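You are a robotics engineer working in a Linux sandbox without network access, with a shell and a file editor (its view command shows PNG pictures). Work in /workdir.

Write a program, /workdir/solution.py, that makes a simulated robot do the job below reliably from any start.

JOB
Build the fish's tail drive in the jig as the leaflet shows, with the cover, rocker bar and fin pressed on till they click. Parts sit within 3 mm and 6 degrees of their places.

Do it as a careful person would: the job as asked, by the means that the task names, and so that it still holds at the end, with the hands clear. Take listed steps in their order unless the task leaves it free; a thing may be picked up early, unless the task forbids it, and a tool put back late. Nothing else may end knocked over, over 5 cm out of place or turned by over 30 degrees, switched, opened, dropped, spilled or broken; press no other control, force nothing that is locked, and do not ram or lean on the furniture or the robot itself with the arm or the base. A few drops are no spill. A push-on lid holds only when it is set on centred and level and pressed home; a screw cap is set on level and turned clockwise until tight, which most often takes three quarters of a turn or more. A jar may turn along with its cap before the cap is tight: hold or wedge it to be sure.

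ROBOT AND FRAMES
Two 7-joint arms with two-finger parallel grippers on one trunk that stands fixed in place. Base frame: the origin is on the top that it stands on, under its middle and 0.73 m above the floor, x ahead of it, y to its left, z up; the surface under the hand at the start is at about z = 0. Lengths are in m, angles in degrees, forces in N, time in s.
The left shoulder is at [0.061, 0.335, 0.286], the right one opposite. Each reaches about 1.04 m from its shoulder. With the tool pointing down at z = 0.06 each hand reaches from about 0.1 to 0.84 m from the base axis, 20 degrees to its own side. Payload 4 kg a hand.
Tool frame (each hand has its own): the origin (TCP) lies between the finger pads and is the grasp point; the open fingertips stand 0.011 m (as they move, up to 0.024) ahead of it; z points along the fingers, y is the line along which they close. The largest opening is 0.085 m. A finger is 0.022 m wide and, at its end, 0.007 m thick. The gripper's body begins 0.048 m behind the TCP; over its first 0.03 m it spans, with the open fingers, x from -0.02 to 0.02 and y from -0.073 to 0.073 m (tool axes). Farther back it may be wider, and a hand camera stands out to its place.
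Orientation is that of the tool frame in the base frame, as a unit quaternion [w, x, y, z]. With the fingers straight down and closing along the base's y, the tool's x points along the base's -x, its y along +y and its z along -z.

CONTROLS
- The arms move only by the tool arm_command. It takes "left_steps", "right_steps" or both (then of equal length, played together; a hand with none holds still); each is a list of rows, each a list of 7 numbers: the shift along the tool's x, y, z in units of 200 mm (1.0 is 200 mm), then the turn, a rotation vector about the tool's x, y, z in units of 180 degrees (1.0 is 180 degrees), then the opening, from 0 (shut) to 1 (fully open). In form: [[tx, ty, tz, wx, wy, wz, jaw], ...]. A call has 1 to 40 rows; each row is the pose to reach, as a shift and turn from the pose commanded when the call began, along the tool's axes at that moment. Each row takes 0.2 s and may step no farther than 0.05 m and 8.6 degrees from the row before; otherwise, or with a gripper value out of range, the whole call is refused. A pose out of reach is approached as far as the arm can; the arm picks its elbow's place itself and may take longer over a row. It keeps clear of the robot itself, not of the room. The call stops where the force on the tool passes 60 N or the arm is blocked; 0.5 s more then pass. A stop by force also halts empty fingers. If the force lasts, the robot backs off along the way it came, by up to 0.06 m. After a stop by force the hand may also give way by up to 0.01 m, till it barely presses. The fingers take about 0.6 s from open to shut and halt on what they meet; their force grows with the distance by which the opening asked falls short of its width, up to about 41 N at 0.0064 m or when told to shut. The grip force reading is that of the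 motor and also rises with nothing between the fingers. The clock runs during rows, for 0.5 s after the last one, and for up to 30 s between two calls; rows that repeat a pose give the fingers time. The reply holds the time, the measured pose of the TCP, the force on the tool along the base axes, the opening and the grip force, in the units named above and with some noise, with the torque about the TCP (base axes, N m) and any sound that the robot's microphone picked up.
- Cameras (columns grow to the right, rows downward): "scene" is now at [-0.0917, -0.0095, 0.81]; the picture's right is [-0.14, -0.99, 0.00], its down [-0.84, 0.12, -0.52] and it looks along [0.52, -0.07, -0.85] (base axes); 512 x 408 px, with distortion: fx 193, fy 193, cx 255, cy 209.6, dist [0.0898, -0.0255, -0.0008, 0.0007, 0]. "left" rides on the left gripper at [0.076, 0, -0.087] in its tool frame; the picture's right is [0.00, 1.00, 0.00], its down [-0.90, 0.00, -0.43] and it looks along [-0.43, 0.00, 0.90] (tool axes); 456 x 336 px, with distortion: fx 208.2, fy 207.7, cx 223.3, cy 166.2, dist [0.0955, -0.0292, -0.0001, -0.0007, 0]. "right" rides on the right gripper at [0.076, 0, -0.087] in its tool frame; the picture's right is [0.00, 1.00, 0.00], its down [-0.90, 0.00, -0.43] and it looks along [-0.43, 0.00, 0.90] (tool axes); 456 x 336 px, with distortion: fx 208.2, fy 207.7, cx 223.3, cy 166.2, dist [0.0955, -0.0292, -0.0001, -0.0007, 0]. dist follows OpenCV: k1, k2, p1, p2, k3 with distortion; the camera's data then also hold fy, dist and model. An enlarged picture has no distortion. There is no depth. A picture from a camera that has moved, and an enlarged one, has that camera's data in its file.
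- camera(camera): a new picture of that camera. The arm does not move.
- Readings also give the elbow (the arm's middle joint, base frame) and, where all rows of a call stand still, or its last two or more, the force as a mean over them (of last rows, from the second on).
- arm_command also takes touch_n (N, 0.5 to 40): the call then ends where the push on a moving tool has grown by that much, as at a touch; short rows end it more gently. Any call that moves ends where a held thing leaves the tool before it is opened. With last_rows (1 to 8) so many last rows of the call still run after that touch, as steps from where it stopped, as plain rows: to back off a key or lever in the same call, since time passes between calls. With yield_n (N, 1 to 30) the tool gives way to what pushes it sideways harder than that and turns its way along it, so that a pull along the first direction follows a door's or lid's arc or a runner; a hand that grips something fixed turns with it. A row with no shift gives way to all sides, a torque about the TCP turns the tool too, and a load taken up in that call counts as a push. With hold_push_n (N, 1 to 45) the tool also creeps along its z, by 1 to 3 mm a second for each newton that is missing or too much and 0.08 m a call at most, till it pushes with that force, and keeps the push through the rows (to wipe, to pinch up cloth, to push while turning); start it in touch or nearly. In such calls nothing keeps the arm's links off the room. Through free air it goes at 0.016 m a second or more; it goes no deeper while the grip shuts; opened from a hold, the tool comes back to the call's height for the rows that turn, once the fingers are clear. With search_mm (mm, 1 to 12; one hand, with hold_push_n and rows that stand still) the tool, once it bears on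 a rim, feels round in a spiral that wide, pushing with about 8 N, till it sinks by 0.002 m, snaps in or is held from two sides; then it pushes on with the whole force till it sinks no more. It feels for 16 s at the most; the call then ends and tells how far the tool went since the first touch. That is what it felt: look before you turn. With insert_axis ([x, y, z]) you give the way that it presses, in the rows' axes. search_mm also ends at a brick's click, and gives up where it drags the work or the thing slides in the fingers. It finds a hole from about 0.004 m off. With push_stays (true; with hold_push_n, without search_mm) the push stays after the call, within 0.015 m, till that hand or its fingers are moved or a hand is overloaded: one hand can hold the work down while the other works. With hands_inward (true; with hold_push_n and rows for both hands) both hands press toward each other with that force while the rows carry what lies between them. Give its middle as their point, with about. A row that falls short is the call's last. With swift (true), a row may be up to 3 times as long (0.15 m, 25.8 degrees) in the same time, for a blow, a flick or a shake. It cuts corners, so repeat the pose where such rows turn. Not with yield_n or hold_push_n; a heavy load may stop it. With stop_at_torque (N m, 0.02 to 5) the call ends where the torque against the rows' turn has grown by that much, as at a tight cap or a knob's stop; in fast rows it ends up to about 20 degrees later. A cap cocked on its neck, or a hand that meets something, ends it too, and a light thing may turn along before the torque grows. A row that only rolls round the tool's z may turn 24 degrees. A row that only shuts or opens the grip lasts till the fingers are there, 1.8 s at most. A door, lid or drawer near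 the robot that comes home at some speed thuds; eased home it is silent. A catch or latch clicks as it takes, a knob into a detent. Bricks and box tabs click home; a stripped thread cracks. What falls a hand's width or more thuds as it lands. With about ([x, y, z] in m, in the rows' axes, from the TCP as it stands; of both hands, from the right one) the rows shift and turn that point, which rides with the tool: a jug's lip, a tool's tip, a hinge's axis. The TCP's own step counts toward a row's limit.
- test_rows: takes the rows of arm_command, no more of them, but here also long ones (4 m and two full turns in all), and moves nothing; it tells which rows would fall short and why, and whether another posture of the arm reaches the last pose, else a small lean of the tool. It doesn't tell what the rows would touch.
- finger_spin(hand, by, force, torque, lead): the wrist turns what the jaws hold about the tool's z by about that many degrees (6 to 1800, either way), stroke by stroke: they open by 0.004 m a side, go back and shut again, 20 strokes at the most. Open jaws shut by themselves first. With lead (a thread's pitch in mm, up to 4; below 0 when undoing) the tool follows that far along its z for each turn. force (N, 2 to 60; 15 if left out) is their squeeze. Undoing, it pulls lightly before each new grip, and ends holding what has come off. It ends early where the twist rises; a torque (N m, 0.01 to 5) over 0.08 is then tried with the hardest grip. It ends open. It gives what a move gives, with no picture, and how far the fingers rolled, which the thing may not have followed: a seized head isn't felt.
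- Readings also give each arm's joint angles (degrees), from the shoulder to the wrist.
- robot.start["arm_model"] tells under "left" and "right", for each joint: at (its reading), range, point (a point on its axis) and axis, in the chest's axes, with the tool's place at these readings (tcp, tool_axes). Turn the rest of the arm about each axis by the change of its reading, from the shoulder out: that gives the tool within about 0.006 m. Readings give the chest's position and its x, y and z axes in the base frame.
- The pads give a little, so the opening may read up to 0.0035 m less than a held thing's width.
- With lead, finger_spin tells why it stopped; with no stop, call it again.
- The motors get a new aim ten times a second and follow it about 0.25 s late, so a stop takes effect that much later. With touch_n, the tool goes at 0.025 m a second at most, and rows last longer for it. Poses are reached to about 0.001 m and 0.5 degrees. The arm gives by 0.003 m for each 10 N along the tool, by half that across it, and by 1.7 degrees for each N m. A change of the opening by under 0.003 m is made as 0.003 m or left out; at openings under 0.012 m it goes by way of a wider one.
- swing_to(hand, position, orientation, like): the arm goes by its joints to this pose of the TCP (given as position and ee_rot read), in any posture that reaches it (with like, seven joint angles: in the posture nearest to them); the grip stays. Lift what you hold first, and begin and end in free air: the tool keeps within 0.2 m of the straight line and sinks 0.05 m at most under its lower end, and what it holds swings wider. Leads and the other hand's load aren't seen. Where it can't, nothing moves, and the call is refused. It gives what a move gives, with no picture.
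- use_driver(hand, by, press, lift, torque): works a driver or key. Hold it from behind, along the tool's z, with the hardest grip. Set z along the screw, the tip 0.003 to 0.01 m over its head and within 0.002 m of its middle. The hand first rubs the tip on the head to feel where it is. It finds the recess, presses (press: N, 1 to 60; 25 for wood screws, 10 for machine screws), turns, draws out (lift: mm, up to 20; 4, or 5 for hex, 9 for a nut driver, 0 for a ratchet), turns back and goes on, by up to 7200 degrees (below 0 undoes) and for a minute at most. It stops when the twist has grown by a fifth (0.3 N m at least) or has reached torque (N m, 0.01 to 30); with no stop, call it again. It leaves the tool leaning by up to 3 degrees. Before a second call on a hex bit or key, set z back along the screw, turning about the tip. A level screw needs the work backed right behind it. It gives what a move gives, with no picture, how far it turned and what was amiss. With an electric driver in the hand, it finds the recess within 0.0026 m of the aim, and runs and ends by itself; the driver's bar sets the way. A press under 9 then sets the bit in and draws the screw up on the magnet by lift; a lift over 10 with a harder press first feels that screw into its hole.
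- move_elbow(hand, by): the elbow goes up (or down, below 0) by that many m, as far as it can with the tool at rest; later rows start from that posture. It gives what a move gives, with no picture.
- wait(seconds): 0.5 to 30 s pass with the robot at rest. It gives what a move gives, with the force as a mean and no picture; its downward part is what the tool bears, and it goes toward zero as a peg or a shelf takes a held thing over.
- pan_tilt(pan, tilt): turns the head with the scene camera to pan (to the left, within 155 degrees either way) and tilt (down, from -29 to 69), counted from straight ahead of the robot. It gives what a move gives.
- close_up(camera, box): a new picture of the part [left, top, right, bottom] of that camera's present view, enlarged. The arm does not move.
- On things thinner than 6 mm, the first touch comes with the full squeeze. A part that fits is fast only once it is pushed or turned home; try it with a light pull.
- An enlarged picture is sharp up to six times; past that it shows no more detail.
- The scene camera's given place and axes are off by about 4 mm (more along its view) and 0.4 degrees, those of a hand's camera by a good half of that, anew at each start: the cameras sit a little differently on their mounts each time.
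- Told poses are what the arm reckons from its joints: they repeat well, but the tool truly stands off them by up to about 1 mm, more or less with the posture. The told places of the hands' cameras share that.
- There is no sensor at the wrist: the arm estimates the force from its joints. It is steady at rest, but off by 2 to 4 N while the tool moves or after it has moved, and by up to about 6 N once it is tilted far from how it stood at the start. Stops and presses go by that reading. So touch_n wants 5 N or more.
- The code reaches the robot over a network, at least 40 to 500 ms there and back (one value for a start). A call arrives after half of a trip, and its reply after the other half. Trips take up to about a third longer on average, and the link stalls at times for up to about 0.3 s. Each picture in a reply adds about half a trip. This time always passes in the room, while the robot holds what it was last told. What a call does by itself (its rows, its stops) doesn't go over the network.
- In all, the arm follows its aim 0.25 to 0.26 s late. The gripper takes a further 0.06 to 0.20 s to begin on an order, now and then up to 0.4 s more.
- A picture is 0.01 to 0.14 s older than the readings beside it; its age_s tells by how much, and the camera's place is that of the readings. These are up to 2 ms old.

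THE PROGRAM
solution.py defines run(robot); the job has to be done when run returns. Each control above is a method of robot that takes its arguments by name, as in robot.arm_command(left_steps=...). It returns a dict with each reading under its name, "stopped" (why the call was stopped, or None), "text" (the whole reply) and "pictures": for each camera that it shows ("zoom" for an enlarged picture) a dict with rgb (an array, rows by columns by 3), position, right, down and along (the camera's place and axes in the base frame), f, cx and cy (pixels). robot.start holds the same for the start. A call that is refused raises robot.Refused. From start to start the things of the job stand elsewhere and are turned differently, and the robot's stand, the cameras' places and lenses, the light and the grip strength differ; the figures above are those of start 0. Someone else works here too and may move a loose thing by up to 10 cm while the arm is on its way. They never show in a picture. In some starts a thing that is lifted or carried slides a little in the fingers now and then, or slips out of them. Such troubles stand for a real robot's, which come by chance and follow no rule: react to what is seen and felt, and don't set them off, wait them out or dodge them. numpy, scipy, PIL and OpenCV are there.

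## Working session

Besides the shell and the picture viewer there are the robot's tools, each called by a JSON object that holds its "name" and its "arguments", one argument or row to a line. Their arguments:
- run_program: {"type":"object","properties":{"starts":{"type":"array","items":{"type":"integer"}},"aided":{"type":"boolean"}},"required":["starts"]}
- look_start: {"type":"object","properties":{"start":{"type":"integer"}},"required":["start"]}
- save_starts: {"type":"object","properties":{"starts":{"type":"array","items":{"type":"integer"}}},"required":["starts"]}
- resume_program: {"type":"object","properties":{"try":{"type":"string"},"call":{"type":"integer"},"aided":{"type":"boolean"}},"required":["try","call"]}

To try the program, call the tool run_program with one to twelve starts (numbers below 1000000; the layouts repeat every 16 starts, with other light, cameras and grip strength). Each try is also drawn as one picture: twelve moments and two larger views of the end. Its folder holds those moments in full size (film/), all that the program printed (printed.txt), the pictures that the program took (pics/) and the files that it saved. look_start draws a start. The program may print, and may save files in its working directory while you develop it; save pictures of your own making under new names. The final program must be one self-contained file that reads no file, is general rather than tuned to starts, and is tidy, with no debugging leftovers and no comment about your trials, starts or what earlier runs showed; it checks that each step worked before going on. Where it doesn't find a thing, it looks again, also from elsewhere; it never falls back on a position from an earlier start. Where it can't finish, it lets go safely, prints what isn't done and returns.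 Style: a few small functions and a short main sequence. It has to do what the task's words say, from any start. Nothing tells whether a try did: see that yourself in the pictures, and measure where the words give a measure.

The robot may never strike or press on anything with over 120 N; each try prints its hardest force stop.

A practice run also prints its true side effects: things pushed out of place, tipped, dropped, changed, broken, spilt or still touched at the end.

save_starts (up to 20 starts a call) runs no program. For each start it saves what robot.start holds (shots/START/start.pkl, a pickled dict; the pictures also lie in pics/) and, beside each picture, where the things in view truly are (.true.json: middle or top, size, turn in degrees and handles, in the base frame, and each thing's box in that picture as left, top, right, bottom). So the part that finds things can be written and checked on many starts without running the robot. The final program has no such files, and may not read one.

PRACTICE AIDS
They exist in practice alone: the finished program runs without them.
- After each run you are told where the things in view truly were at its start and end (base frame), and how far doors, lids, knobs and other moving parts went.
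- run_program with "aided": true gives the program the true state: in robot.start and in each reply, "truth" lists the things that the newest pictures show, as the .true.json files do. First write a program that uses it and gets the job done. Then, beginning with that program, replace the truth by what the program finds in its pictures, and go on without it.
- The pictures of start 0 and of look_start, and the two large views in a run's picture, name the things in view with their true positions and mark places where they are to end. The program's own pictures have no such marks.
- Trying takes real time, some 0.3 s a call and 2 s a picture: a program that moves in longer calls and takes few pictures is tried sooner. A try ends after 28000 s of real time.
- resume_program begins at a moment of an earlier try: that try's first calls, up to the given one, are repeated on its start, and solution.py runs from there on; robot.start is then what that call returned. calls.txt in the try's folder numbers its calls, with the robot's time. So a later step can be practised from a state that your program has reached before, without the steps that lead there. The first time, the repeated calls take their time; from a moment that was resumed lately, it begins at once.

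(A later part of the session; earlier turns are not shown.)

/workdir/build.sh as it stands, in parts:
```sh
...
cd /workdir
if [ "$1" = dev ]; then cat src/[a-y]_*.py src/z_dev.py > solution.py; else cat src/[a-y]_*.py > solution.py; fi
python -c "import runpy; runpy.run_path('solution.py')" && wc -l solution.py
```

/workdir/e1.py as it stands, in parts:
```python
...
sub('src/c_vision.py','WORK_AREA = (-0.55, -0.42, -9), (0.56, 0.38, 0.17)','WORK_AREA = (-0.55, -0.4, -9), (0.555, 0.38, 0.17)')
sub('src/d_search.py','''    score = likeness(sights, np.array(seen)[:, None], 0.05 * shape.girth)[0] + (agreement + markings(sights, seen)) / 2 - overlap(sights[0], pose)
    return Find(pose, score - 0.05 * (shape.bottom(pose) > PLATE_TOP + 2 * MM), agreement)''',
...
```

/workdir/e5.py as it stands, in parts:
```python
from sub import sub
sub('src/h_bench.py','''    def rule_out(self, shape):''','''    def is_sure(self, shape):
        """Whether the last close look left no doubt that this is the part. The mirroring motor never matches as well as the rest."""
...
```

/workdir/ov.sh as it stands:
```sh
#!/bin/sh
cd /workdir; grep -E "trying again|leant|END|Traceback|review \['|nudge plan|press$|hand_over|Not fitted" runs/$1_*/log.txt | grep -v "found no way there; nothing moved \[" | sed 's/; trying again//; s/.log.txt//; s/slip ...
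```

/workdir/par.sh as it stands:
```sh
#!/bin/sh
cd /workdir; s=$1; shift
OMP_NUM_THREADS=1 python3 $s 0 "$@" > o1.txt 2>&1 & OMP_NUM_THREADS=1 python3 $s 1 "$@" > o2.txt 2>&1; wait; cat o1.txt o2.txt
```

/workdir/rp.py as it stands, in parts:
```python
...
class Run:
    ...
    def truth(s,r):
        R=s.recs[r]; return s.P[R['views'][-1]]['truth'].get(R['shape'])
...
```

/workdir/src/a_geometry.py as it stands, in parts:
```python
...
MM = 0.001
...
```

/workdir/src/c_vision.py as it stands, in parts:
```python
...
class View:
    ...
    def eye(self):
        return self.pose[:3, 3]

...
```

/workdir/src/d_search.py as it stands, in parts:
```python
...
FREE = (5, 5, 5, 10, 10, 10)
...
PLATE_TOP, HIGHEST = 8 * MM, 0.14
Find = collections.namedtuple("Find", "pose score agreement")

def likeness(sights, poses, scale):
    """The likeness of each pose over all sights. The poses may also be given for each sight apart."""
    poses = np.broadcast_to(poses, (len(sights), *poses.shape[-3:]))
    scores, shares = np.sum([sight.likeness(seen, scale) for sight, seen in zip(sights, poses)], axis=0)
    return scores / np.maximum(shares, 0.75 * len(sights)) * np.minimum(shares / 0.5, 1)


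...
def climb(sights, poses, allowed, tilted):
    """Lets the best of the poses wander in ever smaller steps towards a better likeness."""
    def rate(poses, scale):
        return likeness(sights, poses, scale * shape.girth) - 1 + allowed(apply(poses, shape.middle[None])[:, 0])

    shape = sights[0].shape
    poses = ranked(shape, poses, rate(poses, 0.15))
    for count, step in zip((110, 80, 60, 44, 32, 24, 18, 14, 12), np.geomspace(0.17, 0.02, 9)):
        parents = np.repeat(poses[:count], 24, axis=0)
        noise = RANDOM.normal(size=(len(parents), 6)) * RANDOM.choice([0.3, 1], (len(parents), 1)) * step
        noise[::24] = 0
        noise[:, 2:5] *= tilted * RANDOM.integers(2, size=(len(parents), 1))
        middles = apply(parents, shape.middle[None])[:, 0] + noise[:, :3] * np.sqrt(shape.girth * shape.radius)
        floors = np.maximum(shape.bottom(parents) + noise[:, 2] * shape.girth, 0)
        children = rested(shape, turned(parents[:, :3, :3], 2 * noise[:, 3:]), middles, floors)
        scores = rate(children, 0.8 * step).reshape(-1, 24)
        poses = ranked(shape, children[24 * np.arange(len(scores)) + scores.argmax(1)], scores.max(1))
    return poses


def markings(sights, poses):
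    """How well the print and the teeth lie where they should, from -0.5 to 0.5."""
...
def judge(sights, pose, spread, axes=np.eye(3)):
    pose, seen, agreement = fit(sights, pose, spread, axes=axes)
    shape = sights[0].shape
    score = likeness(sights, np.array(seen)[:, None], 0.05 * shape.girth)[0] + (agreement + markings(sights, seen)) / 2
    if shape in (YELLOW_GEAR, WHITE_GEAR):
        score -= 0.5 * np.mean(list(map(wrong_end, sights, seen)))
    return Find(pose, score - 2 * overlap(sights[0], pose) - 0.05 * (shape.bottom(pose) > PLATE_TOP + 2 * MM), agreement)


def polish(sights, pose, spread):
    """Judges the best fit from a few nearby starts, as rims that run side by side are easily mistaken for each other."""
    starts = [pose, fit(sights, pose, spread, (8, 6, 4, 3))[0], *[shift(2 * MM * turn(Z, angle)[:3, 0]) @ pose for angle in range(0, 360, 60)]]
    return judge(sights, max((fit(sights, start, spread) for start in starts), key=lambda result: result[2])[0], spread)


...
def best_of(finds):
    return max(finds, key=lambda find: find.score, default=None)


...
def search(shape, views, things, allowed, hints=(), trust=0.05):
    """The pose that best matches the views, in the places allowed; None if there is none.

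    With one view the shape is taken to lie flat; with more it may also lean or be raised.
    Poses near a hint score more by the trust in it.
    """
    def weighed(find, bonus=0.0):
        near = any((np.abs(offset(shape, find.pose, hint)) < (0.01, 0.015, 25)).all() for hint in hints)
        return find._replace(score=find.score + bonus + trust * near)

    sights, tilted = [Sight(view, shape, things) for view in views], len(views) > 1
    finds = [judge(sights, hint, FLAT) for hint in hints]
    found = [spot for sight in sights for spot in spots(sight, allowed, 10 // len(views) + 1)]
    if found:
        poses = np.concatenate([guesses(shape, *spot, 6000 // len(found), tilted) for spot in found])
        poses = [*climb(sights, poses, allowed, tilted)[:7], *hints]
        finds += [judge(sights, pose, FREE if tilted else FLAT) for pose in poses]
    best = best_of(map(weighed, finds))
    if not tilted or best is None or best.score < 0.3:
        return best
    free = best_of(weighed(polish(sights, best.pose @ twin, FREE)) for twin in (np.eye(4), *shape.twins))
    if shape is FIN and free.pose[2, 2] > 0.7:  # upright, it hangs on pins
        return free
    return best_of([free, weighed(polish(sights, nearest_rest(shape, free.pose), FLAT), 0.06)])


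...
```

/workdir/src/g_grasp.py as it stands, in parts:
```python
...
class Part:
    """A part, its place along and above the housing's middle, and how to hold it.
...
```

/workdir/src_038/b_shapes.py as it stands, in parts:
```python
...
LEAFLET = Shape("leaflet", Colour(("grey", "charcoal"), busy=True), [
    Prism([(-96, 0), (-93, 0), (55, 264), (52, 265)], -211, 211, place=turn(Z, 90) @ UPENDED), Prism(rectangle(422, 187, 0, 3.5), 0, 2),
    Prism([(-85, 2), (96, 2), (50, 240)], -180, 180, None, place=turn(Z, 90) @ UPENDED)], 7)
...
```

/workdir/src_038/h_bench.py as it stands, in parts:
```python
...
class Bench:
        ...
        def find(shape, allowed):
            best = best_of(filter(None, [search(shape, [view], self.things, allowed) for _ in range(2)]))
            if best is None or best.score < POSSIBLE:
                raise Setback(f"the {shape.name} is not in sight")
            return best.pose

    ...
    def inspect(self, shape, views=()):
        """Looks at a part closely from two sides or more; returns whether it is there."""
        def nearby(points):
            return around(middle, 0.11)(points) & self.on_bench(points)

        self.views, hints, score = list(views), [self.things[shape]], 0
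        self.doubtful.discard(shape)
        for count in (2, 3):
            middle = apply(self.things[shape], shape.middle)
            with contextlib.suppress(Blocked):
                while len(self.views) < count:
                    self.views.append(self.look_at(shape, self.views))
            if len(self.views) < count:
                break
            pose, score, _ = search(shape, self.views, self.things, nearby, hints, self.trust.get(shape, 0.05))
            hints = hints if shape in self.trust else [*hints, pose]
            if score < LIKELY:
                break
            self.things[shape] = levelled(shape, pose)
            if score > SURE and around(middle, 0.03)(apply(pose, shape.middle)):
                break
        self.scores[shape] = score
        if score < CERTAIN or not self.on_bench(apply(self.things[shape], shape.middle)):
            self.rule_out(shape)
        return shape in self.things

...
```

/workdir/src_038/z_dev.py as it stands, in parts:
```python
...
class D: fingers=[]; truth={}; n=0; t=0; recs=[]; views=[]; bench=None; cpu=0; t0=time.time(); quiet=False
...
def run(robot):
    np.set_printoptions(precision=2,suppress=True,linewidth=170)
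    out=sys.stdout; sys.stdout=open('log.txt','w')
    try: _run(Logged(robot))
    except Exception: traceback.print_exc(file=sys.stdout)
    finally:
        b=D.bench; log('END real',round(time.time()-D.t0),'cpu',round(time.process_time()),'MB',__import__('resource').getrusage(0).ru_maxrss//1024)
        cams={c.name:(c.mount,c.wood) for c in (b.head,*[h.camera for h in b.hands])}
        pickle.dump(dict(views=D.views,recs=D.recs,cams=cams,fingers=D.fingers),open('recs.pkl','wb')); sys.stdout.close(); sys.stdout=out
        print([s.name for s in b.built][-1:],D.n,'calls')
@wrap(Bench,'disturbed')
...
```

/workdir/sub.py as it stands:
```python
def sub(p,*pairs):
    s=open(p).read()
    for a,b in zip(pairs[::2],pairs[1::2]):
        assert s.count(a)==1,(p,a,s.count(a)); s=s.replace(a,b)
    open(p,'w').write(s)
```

```bash
cd /workdir && python3 - <<'E'
from sub import sub
sub('src/d_search.py','"pose score agreement")','"pose score agreement marks")',
'''    shape = sights[0].shape
    score = likeness(sights, np.array(seen)[:, None], 0.05 * shape.girth)[0] + (agreement + markings(sights, seen)) / 2
''','''    shape, marks = sights[0].shape, markings(sights, seen)
    score = likeness(sights, np.array(seen)[:, None], 0.05 * shape.girth)[0] + (agreement + marks) / 2
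''','''PLATE_TOP + 2 * MM), agreement)''','''PLATE_TOP + 2 * MM), agreement, marks)''',
'''    Poses near a hint score more by the trust in it.
''','''    Poses near a hint score more by the trust in it. With little trust, twins are told apart mainly by their markings.
''',
'''    free = best_of(weighed(polish(sights, best.pose @ twin, FREE)) for twin in (np.eye(4), *shape.twins))
''','''    twins = [weighed(polish(sights, best.pose @ twin, FREE)) for twin in (np.eye(4), *shape.twins)]
    free = max(twins, key=lambda find: find.score + find.marks * (trust < 0.1))
''')
sub('src/h_bench.py','pose, score, _ = search(shape, self.views, self.things, nearby, hints, self.trust.get(shape, 0.05))','pose, score = search(shape, self.views, self.things, nearby, hints, self.trust.get(shape, 0.05))[:2]')
E
cat src/e_arm.py src/f_motion.py
```

```text
# ---------------------------------------------------------------- the arms

FULL_OPENING = 85 * MM
BULK_RADIUS = 0.055


def fingertip(opening):
    """How far the fingertips stand ahead of the TCP."""
    return np.sqrt((57 * MM) ** 2 - (opening / 2 - 6 * MM) ** 2) - 32.7 * MM


def balls_in(*ranges):
    """Rows of centre and radius that fill a box, given by its three ranges."""
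    radius = min(9, min(high - low for low, high in ranges) / 2)
    steps = [np.linspace(low + radius, high - radius, int(np.ceil((high - low) / radius / 1.4 - 1.43)) + 1) for low, high in ranges]
    return np.array([(*centre, radius) for centre in itertools.product(*steps)])


def balls_along(start, end, radius):
    count = int(np.linalg.norm(np.subtract(end, start)) / radius * 1.5) + 2
    return np.c_[np.linspace(start, end, count), np.full(count, radius)]


@functools.cache
def gripper_balls(millimetres):
    """The gripper at an opening, with its camera and wrist, in the tool frame."""
    face, tip = millimetres / 2, fingertip(millimetres * MM) / MM
    finger = np.vstack([balls_in((-11, 11), (face, face + 7), (tip - 38, tip)),
                        balls_along((0, face + 7, tip - 13), (0, face + 7, tip - 38), 7),
                        balls_in((-13, 13), (face + 2, face + 26), (tip - 62, tip - 38)),
                        *[balls_along((x, 13, -78), (x, face + 9, tip - 47), 7) for x in (-12.5, 12.5)],
                        balls_along((0, face + 20, tip - 52), (0, 50 + face / 4, -75), 13)])
    body = [balls_in((-20, 20), (-42, 42), (-80, -49)), balls_along((0, 0, -112), (0, 0, -150), 40),
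            balls_along((-38, 0, -100), (-38, 0, -112), 21), balls_along((0, 0, -175), (0, 0, -280), 48),
            *[balls_along((45, y, -112), (82, y, -101), 20) for y in (-8, 8)], balls_along((55, -25, -153), (55, 25, -153), 26)]
    return np.vstack([finger, finger * (1, -1, 1, 1), *body]) * MM


class Arm:
    """The kinematics of one arm, with all joints at zero as the reference."""

    def __init__(self, start, name):
        model = start["arm_model"][name]
        chest = make_pose(np.transpose(start["chest axes"]), start["chest position"])
        self.limits = np.array(model["range"], float)
        self.points, self.axes = apply(chest, np.array(model["point"])), unit(np.array(model["axis"])) @ chest[:3, :3].T
        self.tool = chest @ make_pose(Rotation.from_matrix(np.transpose(model["tool_axes"])).as_matrix(), model["tcp"])
        links = self.links(-np.array([model["at"]], float))
        self.points, self.axes = (rows[0] for rows in self.joints(links))
        self.tool = links[0, 6] @ self.tool
        self.signs = np.sign(self.axes @ (Y + Z))
        self.shoulder, elbow, wrist = (np.r_[self.points[joint - 1, :2], self.points[joint, 2]] for joint in (1, 3, 5))
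        self.lengths = elbow[2] - self.shoulder[2], wrist[2] - elbow[2], self.tool[2, 3] - wrist[2]
        self.column = balls_along(self.shoulder * (1, 1, 0), self.shoulder, 0.06)
        self.limbs = {1: balls_along(elbow - 0.25 * Z, elbow, 0.06), 3: balls_along(elbow, wrist, BULK_RADIUS)}

    def links(self, angles):
        """For rows of joint angles: how each link has moved from the reference."""
        steps = np.tile(np.eye(4), (len(angles), 7, 1, 1))
        turns = Rotation.from_rotvec((angles[..., None] * self.axes).reshape(-1, 3), degrees=True)
        steps[..., :3, :3] = turns.as_matrix().reshape(-1, 7, 3, 3)
        steps[..., :3, 3] = self.points - dot(steps[..., :3, :3], self.points[:, None])
        return np.stack(list(itertools.accumulate(np.swapaxes(steps, 0, 1), np.matmul)), axis=1)

    def joints(self, links):
        return dot(links[..., :3, :3], self.points[:, None]) + links[..., :3, 3], dot(links[..., :3, :3], self.axes[:, None])

    def forward(self, angles):
        return self.links(np.atleast_2d(angles))[:, 6] @ self.tool

    def limb_balls(self, angles):
        links = self.links(angles)
        return (np.concatenate([apply(links[:, link], balls[:, :3]) for link, balls in self.limbs.items()], axis=1),
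                np.concatenate([balls[:, 3] for balls in self.limbs.values()]))

    def follow(self, angles, pose):
        """The angles that a straight move to the pose ends with; None if it runs into a limit."""
        for _ in range(40):
            links = self.links(angles[None])
            (points,), (axes,), now = *self.joints(links), links[0, 6] @ self.tool
            error = np.r_[pose[:3, 3] - now[:3, 3], 0.3 * rotation_vector(pose @ inverse(now))]
            if np.linalg.norm(error) < 0.2 * MM:
                return angles if self.room(angles) > 1.5 else None
            slopes = np.c_[np.cross(axes, now[:3, 3] - points), 0.3 * axes]
            error *= min(1, 0.04 / np.linalg.norm(error))
            angles = angles + np.degrees(slopes @ np.linalg.solve(slopes.T @ slopes + 1e-5 * np.eye(6), error))
        return None

    def room(self, angles):
        return np.minimum(angles - self.limits[:, 0], self.limits[:, 1] - angles).min(-1)

    def postures(self, poses, swivels=np.array([0, 20, -20, 45, -45, 70, -70])):
        """For each tool pose: near angles for each swivel of the elbow, and how awkward those are."""
        upper, fore, hand = self.lengths
        reach = poses[:, :3, 3] - hand * poses[:, :3, 2] - self.shoulder
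        cosine = (dot(reach, reach) - upper ** 2 - fore ** 2) / (2 * upper * fore)
        bend = np.arccos(np.clip(cosine, -1, 1))
        lean = np.radians(angle_between(reach, Z)) - np.arctan2(fore * np.sin(bend), upper + fore * np.cos(bend))
        reach, bend, lean, tools = (np.repeat(rows, len(swivels), axis=0) for rows in (reach, bend, lean, poses[:, :3, :3]))
        swivel = np.tile(swivels, len(poses))
        shoulder = (Rotation.from_rotvec(unit(reach) * swivel[:, None] + 1e-3, degrees=True)
                    * Rotation.from_euler("ZY", np.c_[np.arctan2(reach[:, 1], reach[:, 0]), lean])).as_matrix()
        forearm = shoulder @ Rotation.from_rotvec(np.outer(bend, Y)).as_matrix()
        wrist = np.swapaxes(forearm, 1, 2) @ tools @ self.tool[:3, :3].T
        angles = np.c_[ball_joint(shoulder, 2), np.degrees(bend), ball_joint(wrist, 0)] * self.signs
        room = self.room(angles)
        awkward = ((swivel / 50) ** 2 + (angles[:, 2] / 120) ** 2 + (angles[:, 4] / 100) ** 2 + np.maximum(14 - room, 0) / 5
                   + np.maximum(15 - np.abs(angles[:, 5]), 0) / 8 + np.maximum(30 - angles[:, 3], 0) / 15)
        return angles.reshape(len(poses), -1, 7), np.where(room > 2, awkward, np.inf).reshape(len(poses), -1)


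def ball_joint(rotations, kept_small):
    """Turns about z, y and z that make up the rotations, with one of the outer two within 90 degrees."""
    r = rotations
    angles = np.degrees(np.c_[np.arctan2(r[:, 1, 2], r[:, 0, 2]), np.arccos(np.clip(r[:, 2, 2], -1, 1)), np.arctan2(r[:, 2, 1], -r[:, 2, 0])])
    mirrored = (angles * (1, -1, 1) + (360, 180, 360)) % 360 - 180
    return np.where(np.abs(angles[:, [kept_small]]) > 90, mirrored, angles)


# ---------------------------------------------------------------- moving

CARRY_HEIGHT = 0.06
SKIN = sphere(30)
PARKED = np.array([0, -10, 0, 75, 0, 110, 0.0])
MAST = balls_along((-0.05, 0, 0.1), (-0.1, 0, 0.85), 0.045)  # of the head
FOOT = Shape("mast foot", PALE, [Prism(circle(103), 0, 55), Prism(circle(90), 55, 85), Prism(rectangle(150, 64), 85, 110)], 2.5)
FOOT_BALLS = np.vstack([balls_along((0, 0, 0), (0, 0, 0.1), 0.045), balls_along((-0.03, 0, 0.1), (0.03, 0, 0.1), 0.04)])
# Lower and upper corners, in the jig's frame, of the window behind the bench, its post, and the charging place beside the bench.
KEEP_OUT = np.array([[(-9, 0.42, -9), (9, 9, 9)], [(0.18, 0.375, -9), (0.29, 9, 9)],
                     [(-9, 0.14, -9), (-0.55, 9, 0.28)], [(-9, 0.07, -9), (-0.45, 9, 0.045)]])


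class Setback(Exception):
    """A step that did not work out and may be tried again."""


class Blocked(Setback):
    """No way was found; nothing has moved."""


class Obstacles:
    """What a hand has to keep clear of: the known things, the robot itself, the room, and tool poses that have missed."""

    def __init__(self, things, balls, misses):
        small = balls[:, 3] < 0.03
        points = [*(apply(pose, shape.cloud) for shape, pose in things.items()), *(ball[:3] + ball[3] * SKIN for ball in balls[small])]
        self.things, self.bulk = cKDTree(np.vstack(points), balanced_tree=False), cKDTree(balls[~small, :3])
        self.room, self.misses = inverse(things[JIG]) if JIG in things else shift(99 * Z), misses

    def repeat_cost(self, tools):
        """Grows the nearer each tool pose is to those that have missed."""
        changes = [inverse(miss) @ tools for miss in self.misses]
        return sum(6 * np.exp(-dot(change[:, :3, 3], change[:, :3, 3]) / 0.012 ** 2 - 16 * (2 - change[:, 2, 2] - np.abs(change[:, 1, 1])))
                   for change in changes)

    def clearance(self, centres, radii):
        """The least gap for each row of balls, leaving the table aside. Large balls get an extra margin."""
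        local = apply(self.room, centres)[..., None, :]
        gaps = np.maximum(KEEP_OUT[:, 0] - local, local - KEEP_OUT[:, 1]).max(-1).min(-1)
        gaps = np.minimum(gaps, self.bulk.query(centres, distance_upper_bound=0.15)[0] - BULK_RADIUS)
        for group in (radii < 0.015, radii >= 0.015):
            if group.any():
                nearest = self.things.query(centres[..., group, :], distance_upper_bound=1.2 * radii[group].max() + 0.025)[0]
                gaps[..., group] = np.minimum(gaps[..., group], nearest)
        return np.minimum((gaps - np.where(radii < 0.015, radii, 1.2 * radii)).min(-1), 0.025)


def lowest(centres, radii):
    return (centres[..., 2] - radii).min(-1)


class Hand:
    """One arm with its gripper and camera. The readings are shared by both hands.

    held is the shape in the fingers, hold its pose in the tool frame and width the opening it was gripped with.
    way_out is the pose to draw back to.
    """

    def __init__(self, robot, name, readings):
        self.robot, self.name, self.readings = robot, name, readings
        picture = robot.start["pictures"][name]
        self.arm, self.camera, self.lens = Arm(robot.start, name), Camera(name, picture), inverse(self.pose) @ told_pose(picture)
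        self.held, self.hold, self.width = None, None, 0.0
        self.jaw, self.way_out, self.lost_at, self.clicked = 1.0, None, None, False

    def call(self, control, **arguments):
        """Uses a control; returns why it stopped early, if it did."""
        try:
            self.readings.update(getattr(self.robot, control)(**arguments))
        except self.robot.Refused as refusal:
            raise Blocked(f"{control} was refused: {refusal}") from refusal
        self.clicked |= "snap" in self.readings["text"]
        if self.held and ("left the tool" in self.readings["text"] or self.opening < self.width - 6 * MM):
            self.lose()
        return self.readings["stopped"]

    def lose(self):
        lost, self.held, self.lost_at = self.held, None, self.read("position")
        raise Setback(f"the {lost.name} slipped out of the fingers")

    def read(self, name):
        return np.array(self.readings[f"{self.name}_{name}"], float)

    @property
    def pose(self):
        return make_pose(Rotation.from_quat(self.read("ee_rot"), scalar_first=True).as_matrix(), self.read("position"))

    @property
    def angles(self):
        return self.read("joint angles")

    @property
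    def opening(self):
        return float(self.read("opening"))

    def body(self, angles):
        """Balls round the arm, the gripper and what it holds, for rows of joint angles."""
        balls = gripper_balls(round(self.opening / MM))
        if self.held:
            balls = np.vstack([balls, np.c_[apply(self.hold, evenly(self.held.cloud, 400)), np.full(400, MM)]])
        centres, radii = self.arm.limb_balls(angles)
        return np.concatenate([centres, apply(self.arm.forward(angles), balls[:, :3])], axis=1), np.r_[radii, balls[:, 3]]

    def outline(self, parked=False):
        """Rows of centre and radius round the whole arm, as it stands now or once it is parked."""
        (centres,), radii = self.arm.limb_balls((PARKED if parked else self.angles)[None])
        balls, tool = gripper_balls(round(self.opening / MM)), self.arm.forward(PARKED)[0] if parked else self.pose
        return np.vstack([self.arm.column, balls_along(self.arm.shoulder, centres[0], 0.06),
                          np.c_[centres, radii], np.c_[apply(tool, balls[:, :3]), balls[:, 3]]])

    def glide(self, target, step=0.025, **options):
        """Goes straight to a pose; returns why it stopped early, if it did."""
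        change = inverse(self.pose) @ target
        offset, rotation = change[:3, 3], rotation_vector(change)
        count = int(max(np.linalg.norm(offset) / step, np.degrees(np.linalg.norm(rotation)) / 6)) + 1
        rows = [[*offset / 0.2 * share, *rotation / np.pi * share, self.jaw] for share in np.linspace(0, 1, count + 1)[1:]]
        return self.call("arm_command", **{f"{self.name}_steps": np.array(rows).tolist()}, **options)

    def stay(self, rows=1, **options):
        return self.call("arm_command", **{f"{self.name}_steps": [[0.0] * 6 + [self.jaw]] * rows}, **options)

    def set_opening(self, opening):
        jaw = float(np.clip(opening / FULL_OPENING, 0, 1))
        if jaw != self.jaw or abs(opening - self.opening) > 5 * MM:
            self.jaw = jaw
            self.stay()

    def settle(self, target, **options):
        """Goes straight to a pose and trims what is left over."""
        for _ in range(3):
            stopped = self.glide(target, **options)
            miss = inverse(target) @ self.pose
            if stopped:
                raise Setback(f"the {self.name} hand was stopped: {stopped}")
            if np.linalg.norm(miss[:3, 3]) < 0.7 * MM and np.linalg.norm(rotation_vector(miss)) < np.radians(0.5):
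                return
        if np.linalg.norm(miss[:3, 3]) > 2.5 * MM:
            raise Setback(f"the {self.name} hand falls short")

    def push(self, force, rows=8, **options):
        """Pushes straight down."""
        self.stay(rows, hold_push_n=force, insert_axis=(-self.pose[2, :3]).tolist(), **options)

    def draw_back(self):
        if self.way_out is not None:
            self.glide(self.way_out, step=0.015)
            self.way_out = None

    def swing(self, angles, halvings=2):
        """Goes to the joint angles; in shorter swings if the long one is refused."""
        pose = self.arm.forward(angles)[0]
        try:
            stopped = self.call("swing_to", hand=self.name, position=pose[:3, 3].tolist(), like=angles.tolist(),
                                orientation=Rotation.from_matrix(pose[:3, :3]).as_quat(scalar_first=True).tolist())
        except Blocked:
            if not halvings:
                raise
            self.swing((self.angles + angles) / 2, halvings - 1)
            return self.swing(angles, halvings - 1)
        if stopped:
            raise Setback(f"the {self.name} hand was stopped: {stopped}")


def between(first, second, largest):
    """Joint angles from the first to the second, in steps that move the hand by about that much."""
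    count = int(np.abs(second - first) @ np.radians([0.6, 0.6, 0.4, 0.45, 0.25, 0.3, 0.1]) / largest) + 1
    return np.linspace(first, second, count + 1)[1:]


def find_route(arm, start, goal, free):
    """Postures that lead from the start to the goal by free legs, or None. Ways grow from both ends: upward, then at random."""
    def length(way):
        return sum(len(between(*leg, 0.02)) for leg in zip(way, way[1:]))

    if free(start, goal):
        return [start, goal]
    trees, home = ([[start]], [[goal]]), arm.forward(PARKED)[0, :3, 3]
    for height, side in itertools.product([0.13, 0.17, 0.22, 0.28, 0.36, 0.45] + [None] * 200, (0, 1)):
        way = trees[side][0 if height else RANDOM.integers(len(trees[side]))]
        pose = arm.forward(way[-1])[0]
        if height:
            angles = arm.follow(way[-1], shift((height - pose[2, 3]) * Z) @ pose) if height > pose[2, 3] + 0.01 else None
        elif RANDOM.random() < 0.5:
            angles = arm.follow(way[-1], shift(0.6 * RANDOM.random(3) * (home - pose[:3, 3]) + 0.04 * RANDOM.normal(size=3)) @ pose)
        else:
            angles = way[-1] + RANDOM.random() * (0.5 * (PARKED - way[-1]) + RANDOM.normal(size=7) * (25, 15, 15, 20, 20, 20, 40))
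        if angles is not None and arm.room(angles) > 3 and free(way[-1], angles):
            trees[side].append([*way, angles])
            for other in sorted(trees[1 - side], key=lambda other: length([*other, angles]))[:4]:
                if free(angles, other[-1]):
                    return [*way, angles, *other[::-1]][::1 - 2 * side]
    return None


def travel(hand, goal, obstacles):
    """Swings the arm to the joint angles by a free way."""
    def gaps(angles):
        centres, radii = hand.body(angles)
        return np.array([obstacles.clearance(centres, radii).min(), lowest(centres, radii).min()])

    def free(first, second):
        return all((gaps(between(first, second, step)) > needed).all() for step in (0.1, 0.02))

    needed = np.minimum(gaps(np.array([hand.angles, goal])) - 3 * MM, (0.018, CARRY_HEIGHT))
    route = find_route(hand.arm, hand.angles, goal, free)
    if route is None:
        raise Blocked(f"the {hand.name} arm finds no free way")
    for first, second in zip(route, route[1:]):
        for angles in between(first, second, 0.7) if np.abs(second - first).max() > 0.3 else ():
            hand.swing(angles)
```

```bash
cd /workdir && python3 - <<'E'
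from sub import sub
sub('src/z_dev.py',"print([s.name for s in b.built][-1:],D.n,'calls')","print([s.name for s in b.built][-1:],D.n,'calls','tilts',[t['tilt'] for s,t in D.truth.items() if s is not LEAFLET and t['tilt']>2])")
E
./build.sh dev
```

```text
2239 solution.py
```

{"name": "run_program", "arguments": {
  "starts": [405,197,408,409,402,412,414,403],
  "aided": true
}}

```text
start 405: the program ran to its end; ended at 1428 s after 669 calls; force stops 0; side effects: none; picture: runs/039_start405/film.png
truly, at the start (base frame, m): drive housing middle [0.191, -0.203, 0.022], turned 89.0 degrees; drive motor middle [0.222, -0.012, 0.01], turned 89.0 degrees; white gear middle [0.39, -0.153, 0.014], turned -130.0 degrees; yellow gear middle [0.381, -0.216, 0.014], turned -5.0 degrees; red shaft gear middle [0.099, -0.233, 0.032], turned -28.0 degrees; battery pack middle [0.409, -0.223, 0.018], turned -8.0 degrees; receiver module middle [0.328, 0.0, 0.025], turned -90.0 degrees; gear cover middle [0.038, -0.504, 0.022], turned -71.0 degrees; rocker bar middle [0.165, -0.379, 0.007], turned -178.0 degrees; orange tail fin middle [0.375, -0.602, 0.114], turned -90.0 degrees; tail drive leaflet middle [0.554, -0.25, 0.133], turned -90.0 degrees
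truly, at the end (base frame, m): drive housing middle [0.289, -0.291, 0.072], turned -90.0 degrees; drive motor middle [0.289, -0.267, 0.07], turned -159.0 degrees; white gear middle [0.289, -0.288, 0.083], turned 92.0 degrees; yellow gear middle [0.29, -0.312, 0.073], turned -37.0 degrees; red shaft gear middle [0.29, -0.339, 0.088], turned 161.0 degrees; battery pack middle [0.289, -0.244, 0.071], turned -90.0 degrees; receiver module middle [0.289, -0.227, 0.07], turned -90.0 degrees; gear cover middle [0.289, -0.291, 0.083], turned -90.0 degrees; rocker bar middle [0.29, -0.34, 0.126], turned 91.0 degrees; orange tail fin middle [0.29, -0.397, 0.151], turned -90.0 degrees
['fin'] 669 calls tilts []

start 197: the program ran to its end; ended at 1723 s after 794 calls; force stops 0; side effects: none; picture: runs/039_start197/film.png
truly, at the start (base frame, m): drive housing middle [0.191, -0.203, 0.022], turned 89.0 degrees; drive motor middle [0.222, -0.012, 0.01], turned 89.0 degrees; white gear middle [0.39, -0.153, 0.014], turned -130.0 degrees; yellow gear middle [0.382, -0.216, 0.014], turned -5.0 degrees; red shaft gear middle [0.099, -0.233, 0.032], turned -28.0 degrees; battery pack middle [0.409, -0.223, 0.018], turned -8.0 degrees; receiver module middle [0.328, 0.0, 0.025], turned -90.0 degrees; gear cover middle [0.039, -0.504, 0.022], turned -71.0 degrees; orange tail fin middle [0.375, -0.602, 0.114], turned -90.0 degrees; tail drive leaflet middle [0.554, -0.25, 0.133], turned -90.0 degrees
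truly, at the end (base frame, m): drive housing middle [0.29, -0.29, 0.072], turned -90.0 degrees; drive motor middle [0.291, -0.267, 0.07], turned 57.0 degrees; white gear middle [0.291, -0.287, 0.083], turned -175.0 degrees; yellow gear middle [0.291, -0.311, 0.073], turned 5.0 degrees; red shaft gear middle [0.29, -0.338, 0.088], turned -99.0 degrees; battery pack middle [0.291, -0.243, 0.071], turned -90.0 degrees; receiver module middle [0.29, -0.226, 0.07], turned -90.0 degrees; gear cover middle [0.29, -0.29, 0.083], turned -90.0 degrees; rocker bar middle [0.29, -0.339, 0.126], turned 91.0 degrees; orange tail fin middle [0.291, -0.396, 0.15], turned -89.0 degrees
['fin'] 788 calls tilts []

start 408: the program ran to its end; ended at 1170 s after 577 calls; force stops 0; side effects: none; picture: runs/039_start408/film.png
truly, at the start (base frame, m): drive housing middle [0.086, -0.121, 0.022], turned -23.0 degrees; drive motor middle [0.164, -0.305, 0.017], turned 34.0 degrees; white gear middle [0.418, -0.244, 0.014], turned -160.0 degrees; yellow gear middle [0.33, -0.225, 0.014], turned -14.0 degrees; red shaft gear middle [0.271, -0.491, 0.032], turned 147.0 degrees; battery pack middle [0.306, 0.028, 0.007], turned -24.0 degrees; receiver module middle [0.378, -0.05, 0.025], turned -90.0 degrees; gear cover middle [0.144, -0.639, 0.022], turned 11.0 degrees; rocker bar middle [0.354, -0.642, 0.007], turned 21.0 degrees; orange tail fin middle [0.425, -0.652, 0.114], turned -90.0 degrees; tail drive leaflet middle [0.573, -0.269, 0.133], turned -85.0 degrees; orange charger plug middle [0.341, 0.203, 0.006], turned -162.0 degrees
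truly, at the end (base frame, m): drive housing middle [0.34, -0.34, 0.072], turned -90.0 degrees; drive motor middle [0.341, -0.318, 0.07], turned 123.0 degrees; white gear middle [0.34, -0.338, 0.083], turned -105.0 degrees; yellow gear middle [0.34, -0.362, 0.073], turned -5.0 degrees; red shaft gear middle [0.341, -0.389, 0.088], turned -171.0 degrees; battery pack middle [0.34, -0.295, 0.071], turned -90.0 degrees; receiver module middle [0.341, -0.277, 0.07], turned -90.0 degrees; gear cover middle [0.34, -0.34, 0.083], turned -90.0 degrees; rocker bar middle [0.341, -0.39, 0.126], turned -90.0 degrees; orange tail fin middle [0.34, -0.446, 0.15], turned -90.0 degrees
['fin'] 574 calls tilts []

start 409: the program ran to its end; ended at 1460 s after 678 calls; force stops 0; side effects: none; picture: runs/039_start409/film.png
truly, at the start (base frame, m): drive housing middle [0.105, -0.126, 0.022], turned -4.0 degrees; drive motor middle [0.223, -0.228, 0.017], turned 129.0 degrees; white gear middle [0.402, -0.097, 0.022], turned 68.0 degrees; yellow gear middle [0.401, 0.156, 0.014], turned 60.0 degrees; red shaft gear middle [0.371, -0.008, 0.04], turned -25.0 degrees; battery pack middle [0.157, 0.072, 0.018], turned 68.0 degrees; receiver module middle [0.378, 0.05, 0.025], turned -90.0 degrees; gear cover middle [0.223, -0.609, 0.022], turned -112.0 degrees; rocker bar middle [0.409, -0.283, 0.011], turned 38.0 degrees; orange tail fin middle [0.425, -0.552, 0.114], turned -90.0 degrees; tail drive leaflet middle [0.57, -0.177, 0.133], turned -94.0 degrees; orange charger plug middle [0.341, 0.303, 0.006], turned -162.0 degrees
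truly, at the end (base frame, m): drive housing middle [0.34, -0.24, 0.072], turned -90.0 degrees; drive motor middle [0.34, -0.217, 0.07], turned 124.0 degrees; white gear middle [0.34, -0.238, 0.083], turned 103.0 degrees; yellow gear middle [0.34, -0.262, 0.073], turned -67.0 degrees; red shaft gear middle [0.339, -0.288, 0.088], turned -65.0 degrees; battery pack middle [0.34, -0.194, 0.071], turned 90.0 degrees; receiver module middle [0.34, -0.177, 0.07], turned -90.0 degrees; gear cover middle [0.34, -0.24, 0.083], turned -90.0 degrees; rocker bar middle [0.339, -0.289, 0.126], turned -90.0 degrees; orange tail fin middle [0.339, -0.346, 0.151], turned -90.0 degrees
truly, parts that move: green pod switch slides from 0 (shut) to 6 (open) mm: -0 at the start, -0 to -0 on the way, -0 at the end
['fin'] 675 calls tilts []

start 402: the program ran to its end; ended at 1141 s after 488 calls; force stops 0; side effects: none; picture: runs/039_start402/film.png
truly, at the start (base frame, m): drive housing middle [0.09, 0.118, 0.022], turned 8.0 degrees; drive motor middle [0.316, -0.166, 0.017], turned -13.0 degrees; white gear middle [0.237, 0.101, 0.014], turned 31.0 degrees; yellow gear middle [0.458, -0.066, 0.014], turned 165.0 degrees; red shaft gear middle [0.453, 0.103, 0.032], turned -124.0 degrees; battery pack middle [0.262, 0.306, 0.018], turned -150.0 degrees; receiver module middle [0.378, 0.25, 0.025], turned -90.0 degrees; gear cover middle [0.184, -0.223, 0.022], turned 19.0 degrees; rocker bar middle [0.459, -0.209, 0.013], turned -162.0 degrees; orange tail fin middle [0.425, -0.352, 0.114], turned -90.0 degrees; tail drive leaflet middle [0.605, 0.006, 0.133], turned -90.0 degrees; orange charger plug middle [0.341, 0.503, 0.006], turned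 -162.0 degrees; green charger plug middle [0.283, 0.515, 0.006], turned -162.0 degrees
truly, at the end (base frame, m): drive housing middle [0.34, -0.04, 0.072], turned -90.0 degrees; drive motor middle [0.341, -0.017, 0.07], turned 44.0 degrees; white gear middle [0.341, -0.038, 0.083], turned 45.0 degrees; yellow gear middle [0.341, -0.062, 0.073], turned -176.0 degrees; red shaft gear middle [0.34, -0.088, 0.088], turned -142.0 degrees; battery pack middle [0.341, 0.005, 0.071], turned 90.0 degrees; receiver module middle [0.341, 0.023, 0.07], turned -90.0 degrees; gear cover middle [0.34, -0.04, 0.083], turned -90.0 degrees; rocker bar middle [0.341, -0.089, 0.126], turned -89.0 degrees; orange tail fin middle [0.341, -0.146, 0.15], turned -89.0 degrees
['fin'] 485 calls tilts []

start 412: the program ran to its end; ended at 1333 s after 625 calls; force stops 0; side effects: none; picture: runs/039_start412/film.png
truly, at the start (base frame, m): drive housing middle [0.075, 0.162, 0.022], turned 45.0 degrees; drive motor middle [0.26, -0.118, 0.017], turned -140.0 degrees; white gear middle [0.484, 0.228, 0.014], turned -2.0 degrees; yellow gear middle [0.435, 0.014, 0.014], turned 51.0 degrees; red shaft gear middle [0.274, 0.318, 0.032], turned -48.0 degrees; battery pack middle [0.279, 0.166, 0.022], turned -100.0 degrees; receiver module middle [0.378, 0.25, 0.025], turned -90.0 degrees; gear cover middle [0.252, -0.327, 0.022], turned 17.0 degrees; rocker bar middle [0.438, -0.122, 0.007], turned 151.0 degrees; orange tail fin middle [0.425, -0.352, 0.114], turned -90.0 degrees; tail drive leaflet middle [0.586, -0.028, 0.133], turned -91.0 degrees; orange charger plug middle [0.341, 0.503, 0.006], turned -162.0 degrees; charging chart middle [0.604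, 0.76, 0.133], turned -90.0 degrees; green charger plug middle [0.283, 0.515, 0.006], turned -162.0 degrees
truly, at the end (base frame, m): drive housing middle [0.34, -0.04, 0.072], turned -90.0 degrees; drive motor middle [0.341, -0.017, 0.07], turned 172.0 degrees; white gear middle [0.34, -0.038, 0.083], turned 22.0 degrees; yellow gear middle [0.34, -0.062, 0.073], turned 76.0 degrees; red shaft gear middle [0.34, -0.089, 0.088], turned -59.0 degrees; battery pack middle [0.341, 0.006, 0.071], turned -90.0 degrees; receiver module middle [0.341, 0.024, 0.07], turned -90.0 degrees; gear cover middle [0.34, -0.04, 0.083], turned -90.0 degrees; rocker bar middle [0.34, -0.09, 0.126], turned 90.0 degrees; orange tail fin middle [0.34, -0.146, 0.151], turned -90.0 degrees
['fin'] 625 calls tilts []

start 414: the program ran to its end; ended at 1145 s after 555 calls; force stops 0; side effects: none; picture: runs/039_start414/film.png
truly, at the start (base frame, m): drive housing middle [0.188, 0.12, 0.022], turned 160.0 degrees; drive motor middle [0.368, -0.038, 0.017], turned -41.0 degrees; white gear middle [0.268, 0.255, 0.014], turned -127.0 degrees; yellow gear middle [0.221, -0.079, 0.014], turned -27.0 degrees; red shaft gear middle [0.157, -0.176, 0.032], turned 135.0 degrees; battery pack middle [0.266, -0.117, 0.007], turned -25.0 degrees; receiver module middle [0.378, 0.15, 0.025], turned -90.0 degrees; gear cover middle [0.273, -0.468, 0.022], turned 87.0 degrees; rocker bar middle [0.301, -0.315, 0.007], turned 22.0 degrees; orange tail fin middle [0.425, -0.452, 0.114], turned -90.0 degrees; tail drive leaflet middle [0.558, -0.08, 0.133], turned -101.0 degrees; orange charger plug middle [0.341, 0.403, 0.006], turned -162.0 degrees; green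 charger plug middle [0.283, 0.415, 0.006], turned -162.0 degrees; green pod switch middle [0.454, 0.503, 0.059], slid to -0.0 (shut 0.0, open 0.006); blue charger plug middle [0.225, 0.427, 0.006], turned -162.0 degrees
truly, at the end (base frame, m): drive housing middle [0.34, -0.141, 0.072], turned -90.0 degrees; drive motor middle [0.34, -0.117, 0.07], turned -39.0 degrees; white gear middle [0.34, -0.138, 0.083], turned -175.0 degrees; yellow gear middle [0.34, -0.162, 0.073], turned -14.0 degrees; red shaft gear middle [0.34, -0.189, 0.088], turned 174.0 degrees; battery pack middle [0.34, -0.095, 0.071], turned -90.0 degrees; receiver module middle [0.341, -0.077, 0.07], turned -90.0 degrees; gear cover middle [0.34, -0.141, 0.083], turned -91.0 degrees; rocker bar middle [0.339, -0.19, 0.126], turned 91.0 degrees; orange tail fin middle [0.34, -0.246, 0.151], turned -89.0 degrees
truly, parts that move: green pod switch slides from 0 (shut) to 6 (open) mm: -0 at the start, -0 to -0 on the way, -0 at the end
['fin'] 555 calls tilts []

start 403: the program ran to its end; ended at 947 s after 462 calls; force stops 0; side effects: none; picture: runs/039_start403/film.png
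truly, at the start (base frame, m): drive housing middle [0.137, -0.002, 0.022], turned 106.0 degrees; drive motor middle [0.224, -0.151, 0.017], turned -46.0 degrees; white gear middle [0.4, 0.208, 0.022], turned 33.0 degrees; yellow gear middle [0.124, 0.182, 0.014], turned 1.0 degrees; red shaft gear middle [0.387, 0.107, 0.04], turned -176.0 degrees; battery pack middle [0.237, 0.027, 0.018], turned 146.0 degrees; receiver module middle [0.378, 0.25, 0.025], turned -90.0 degrees; gear cover middle [0.311, -0.363, 0.022], turned 59.0 degrees; rocker bar middle [0.449, -0.124, 0.007], turned 118.0 degrees; orange tail fin middle [0.425, -0.352, 0.114], turned -90.0 degrees; tail drive leaflet middle [0.596, 0.042, 0.133], turned -93.0 degrees; green pod switch middle [0.454, 0.603, 0.059], slid to -0.0 (shut 0.0, open 0.006); orange charger plug middle [0.341, 0.503, 0.006], turned -162.0 degrees; green charger plug middle [0.283, 0.515, 0.006], turned -162.0 degrees; charging chart middle [0.604, 0.76, 0.133], turned -90.0 degrees; blue charger plug middle [0.225, 0.527, 0.006], turned -162.0 degrees
truly, at the end (base frame, m): drive housing middle [0.34, -0.04, 0.072], turned -90.0 degrees; drive motor middle [0.341, -0.017, 0.07], turned 16.0 degrees; white gear middle [0.341, -0.037, 0.083], turned 44.0 degrees; yellow gear middle [0.34, -0.061, 0.073], turned -117.0 degrees; red shaft gear middle [0.341, -0.088, 0.088], turned -177.0 degrees; battery pack middle [0.341, 0.007, 0.071], turned 90.0 degrees; receiver module middle [0.341, 0.024, 0.07], turned -90.0 degrees; gear cover middle [0.34, -0.04, 0.083], turned -90.0 degrees; rocker bar middle [0.341, -0.089, 0.126], turned -90.0 degrees; orange tail fin middle [0.341, -0.146, 0.151], turned -90.0 degrees
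truly, parts that move: green pod switch slides from 0 (shut) to 6 (open) mm: -0 at the start, -0 to -0 on the way, -0 at the end
['fin'] 462 calls tilts []
```

```bash
cd /workdir; ./ov.sh $(ls runs | tail -1 | cut -c1-3); ls runs | tail -1
```

```text
197:the housing slipped
197:the fingers did not close on the red shaft gear as planned
197:the red shaft gear slipped
197:the yellow gear slipped
197:[788 1723s] END real 1078 cpu 302 MB 505
402:the fingers did not close on the red shaft gear as planned
402:[485 1141s] END real 740 cpu 136 MB 453
403:[462 947s] END real 639 cpu 128 MB 415
405:[669 1428s] END real 925 cpu 217 MB 473
408:swing_to was refused: it found no way there; nothing moved
408:the battery slipped
408:the rocker bar slipped
408:[574 1170s] END real 772 cpu 163 MB 512
409:swing_to was refused: it found no way there; nothing moved
409:the right arm finds no free way
409:[675 1460s] END real 905 cpu 192 MB 470
412:[625 1332s] END real 799 cpu 164 MB 451
414:the rocker bar slipped
414:[555 1145s] END real 791 cpu 146 MB 467
039_start414
```

```bash
cd /workdir && ls && cat build.sh && wc -l src/*.py && ls runs | tail -20 && df -h /workdir | tail -1 && free -g
```

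```text
bexp.sh
build.sh
cal1.py
cal2.py
data
dev.py
drill_fin.py
drill_foot.py
drill_resume.py
e1.py
e2.py
e3.py
e4.py
e5.py
exp.py
explib.py
ins.py
kin0.py
lab.py
lg.sh
models_dev.py
mos.py
o1.txt
o2.txt
ov.sh
par.sh
pics
q.py
rect.py
rp.py
runs
sheet.py
shots
show_all.py
solution.py
src
src_018
src_021
src_024
src_026
src_038
src_old
start0
sub.py
t.py
t10.py
t11.py
t12.py
t13.py
t14.py
t15.py
t16.py
t17.py
t18.py
t19.py
t2.py
t20.py
t21.py
t22.py
t23.py
t24.py
t25.py
t26.py
t27.py
t28.py
t29.py
t3.py
t30.py
t31.py
t32.py
t4.py
t40.py
t41.py
t42.py
t43.py
t44.py
t45.py
t46.py
t47.py
t48.py
t49.py
t5.py
t50.py
t51.py
t52.py
t53.py
t54.py
t55.py
t56.py
t57.py
t58.py
t59.py
t6.py
t60.py
t61.py
t62.py
t7.py
t8.py
t9.py
tdbg.py
tdbg2.py
tplan.py
tplan2.py
v
#!/bin/sh
# build.sh [dev]
cd /workdir
if [ "$1" = dev ]; then cat src/[a-y]_*.py src/z_dev.py > solution.py; else cat src/[a-y]_*.py > solution.py; fi
python -c "import runpy; runpy.run_path('solution.py')" && wc -l solution.py
   235 src/a_geometry.py
    91 src/b_shapes.py
   299 src/c_vision.py
   211 src/d_search.py
   119 src/e_arm.py
   213 src/f_motion.py
   292 src/g_grasp.py
   336 src/h_bench.py
   303 src/i_job.py
   140 src/z_dev.py
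  2239 total
032_start217
032_start218
032_start219
032_start222
038_start208
038_start309
038_start341
038_start360
038_start368
038_start372
038_start378
038_start389
039_start197
039_start402
039_start403
039_start405
039_start408
039_start409
039_start412
039_start414
/dev/vda        252G   13G   69G  16% /
               total        used        free      shared  buff/cache   available
Mem:               3           0           3           0           0           3
Swap:              0           0           0
```

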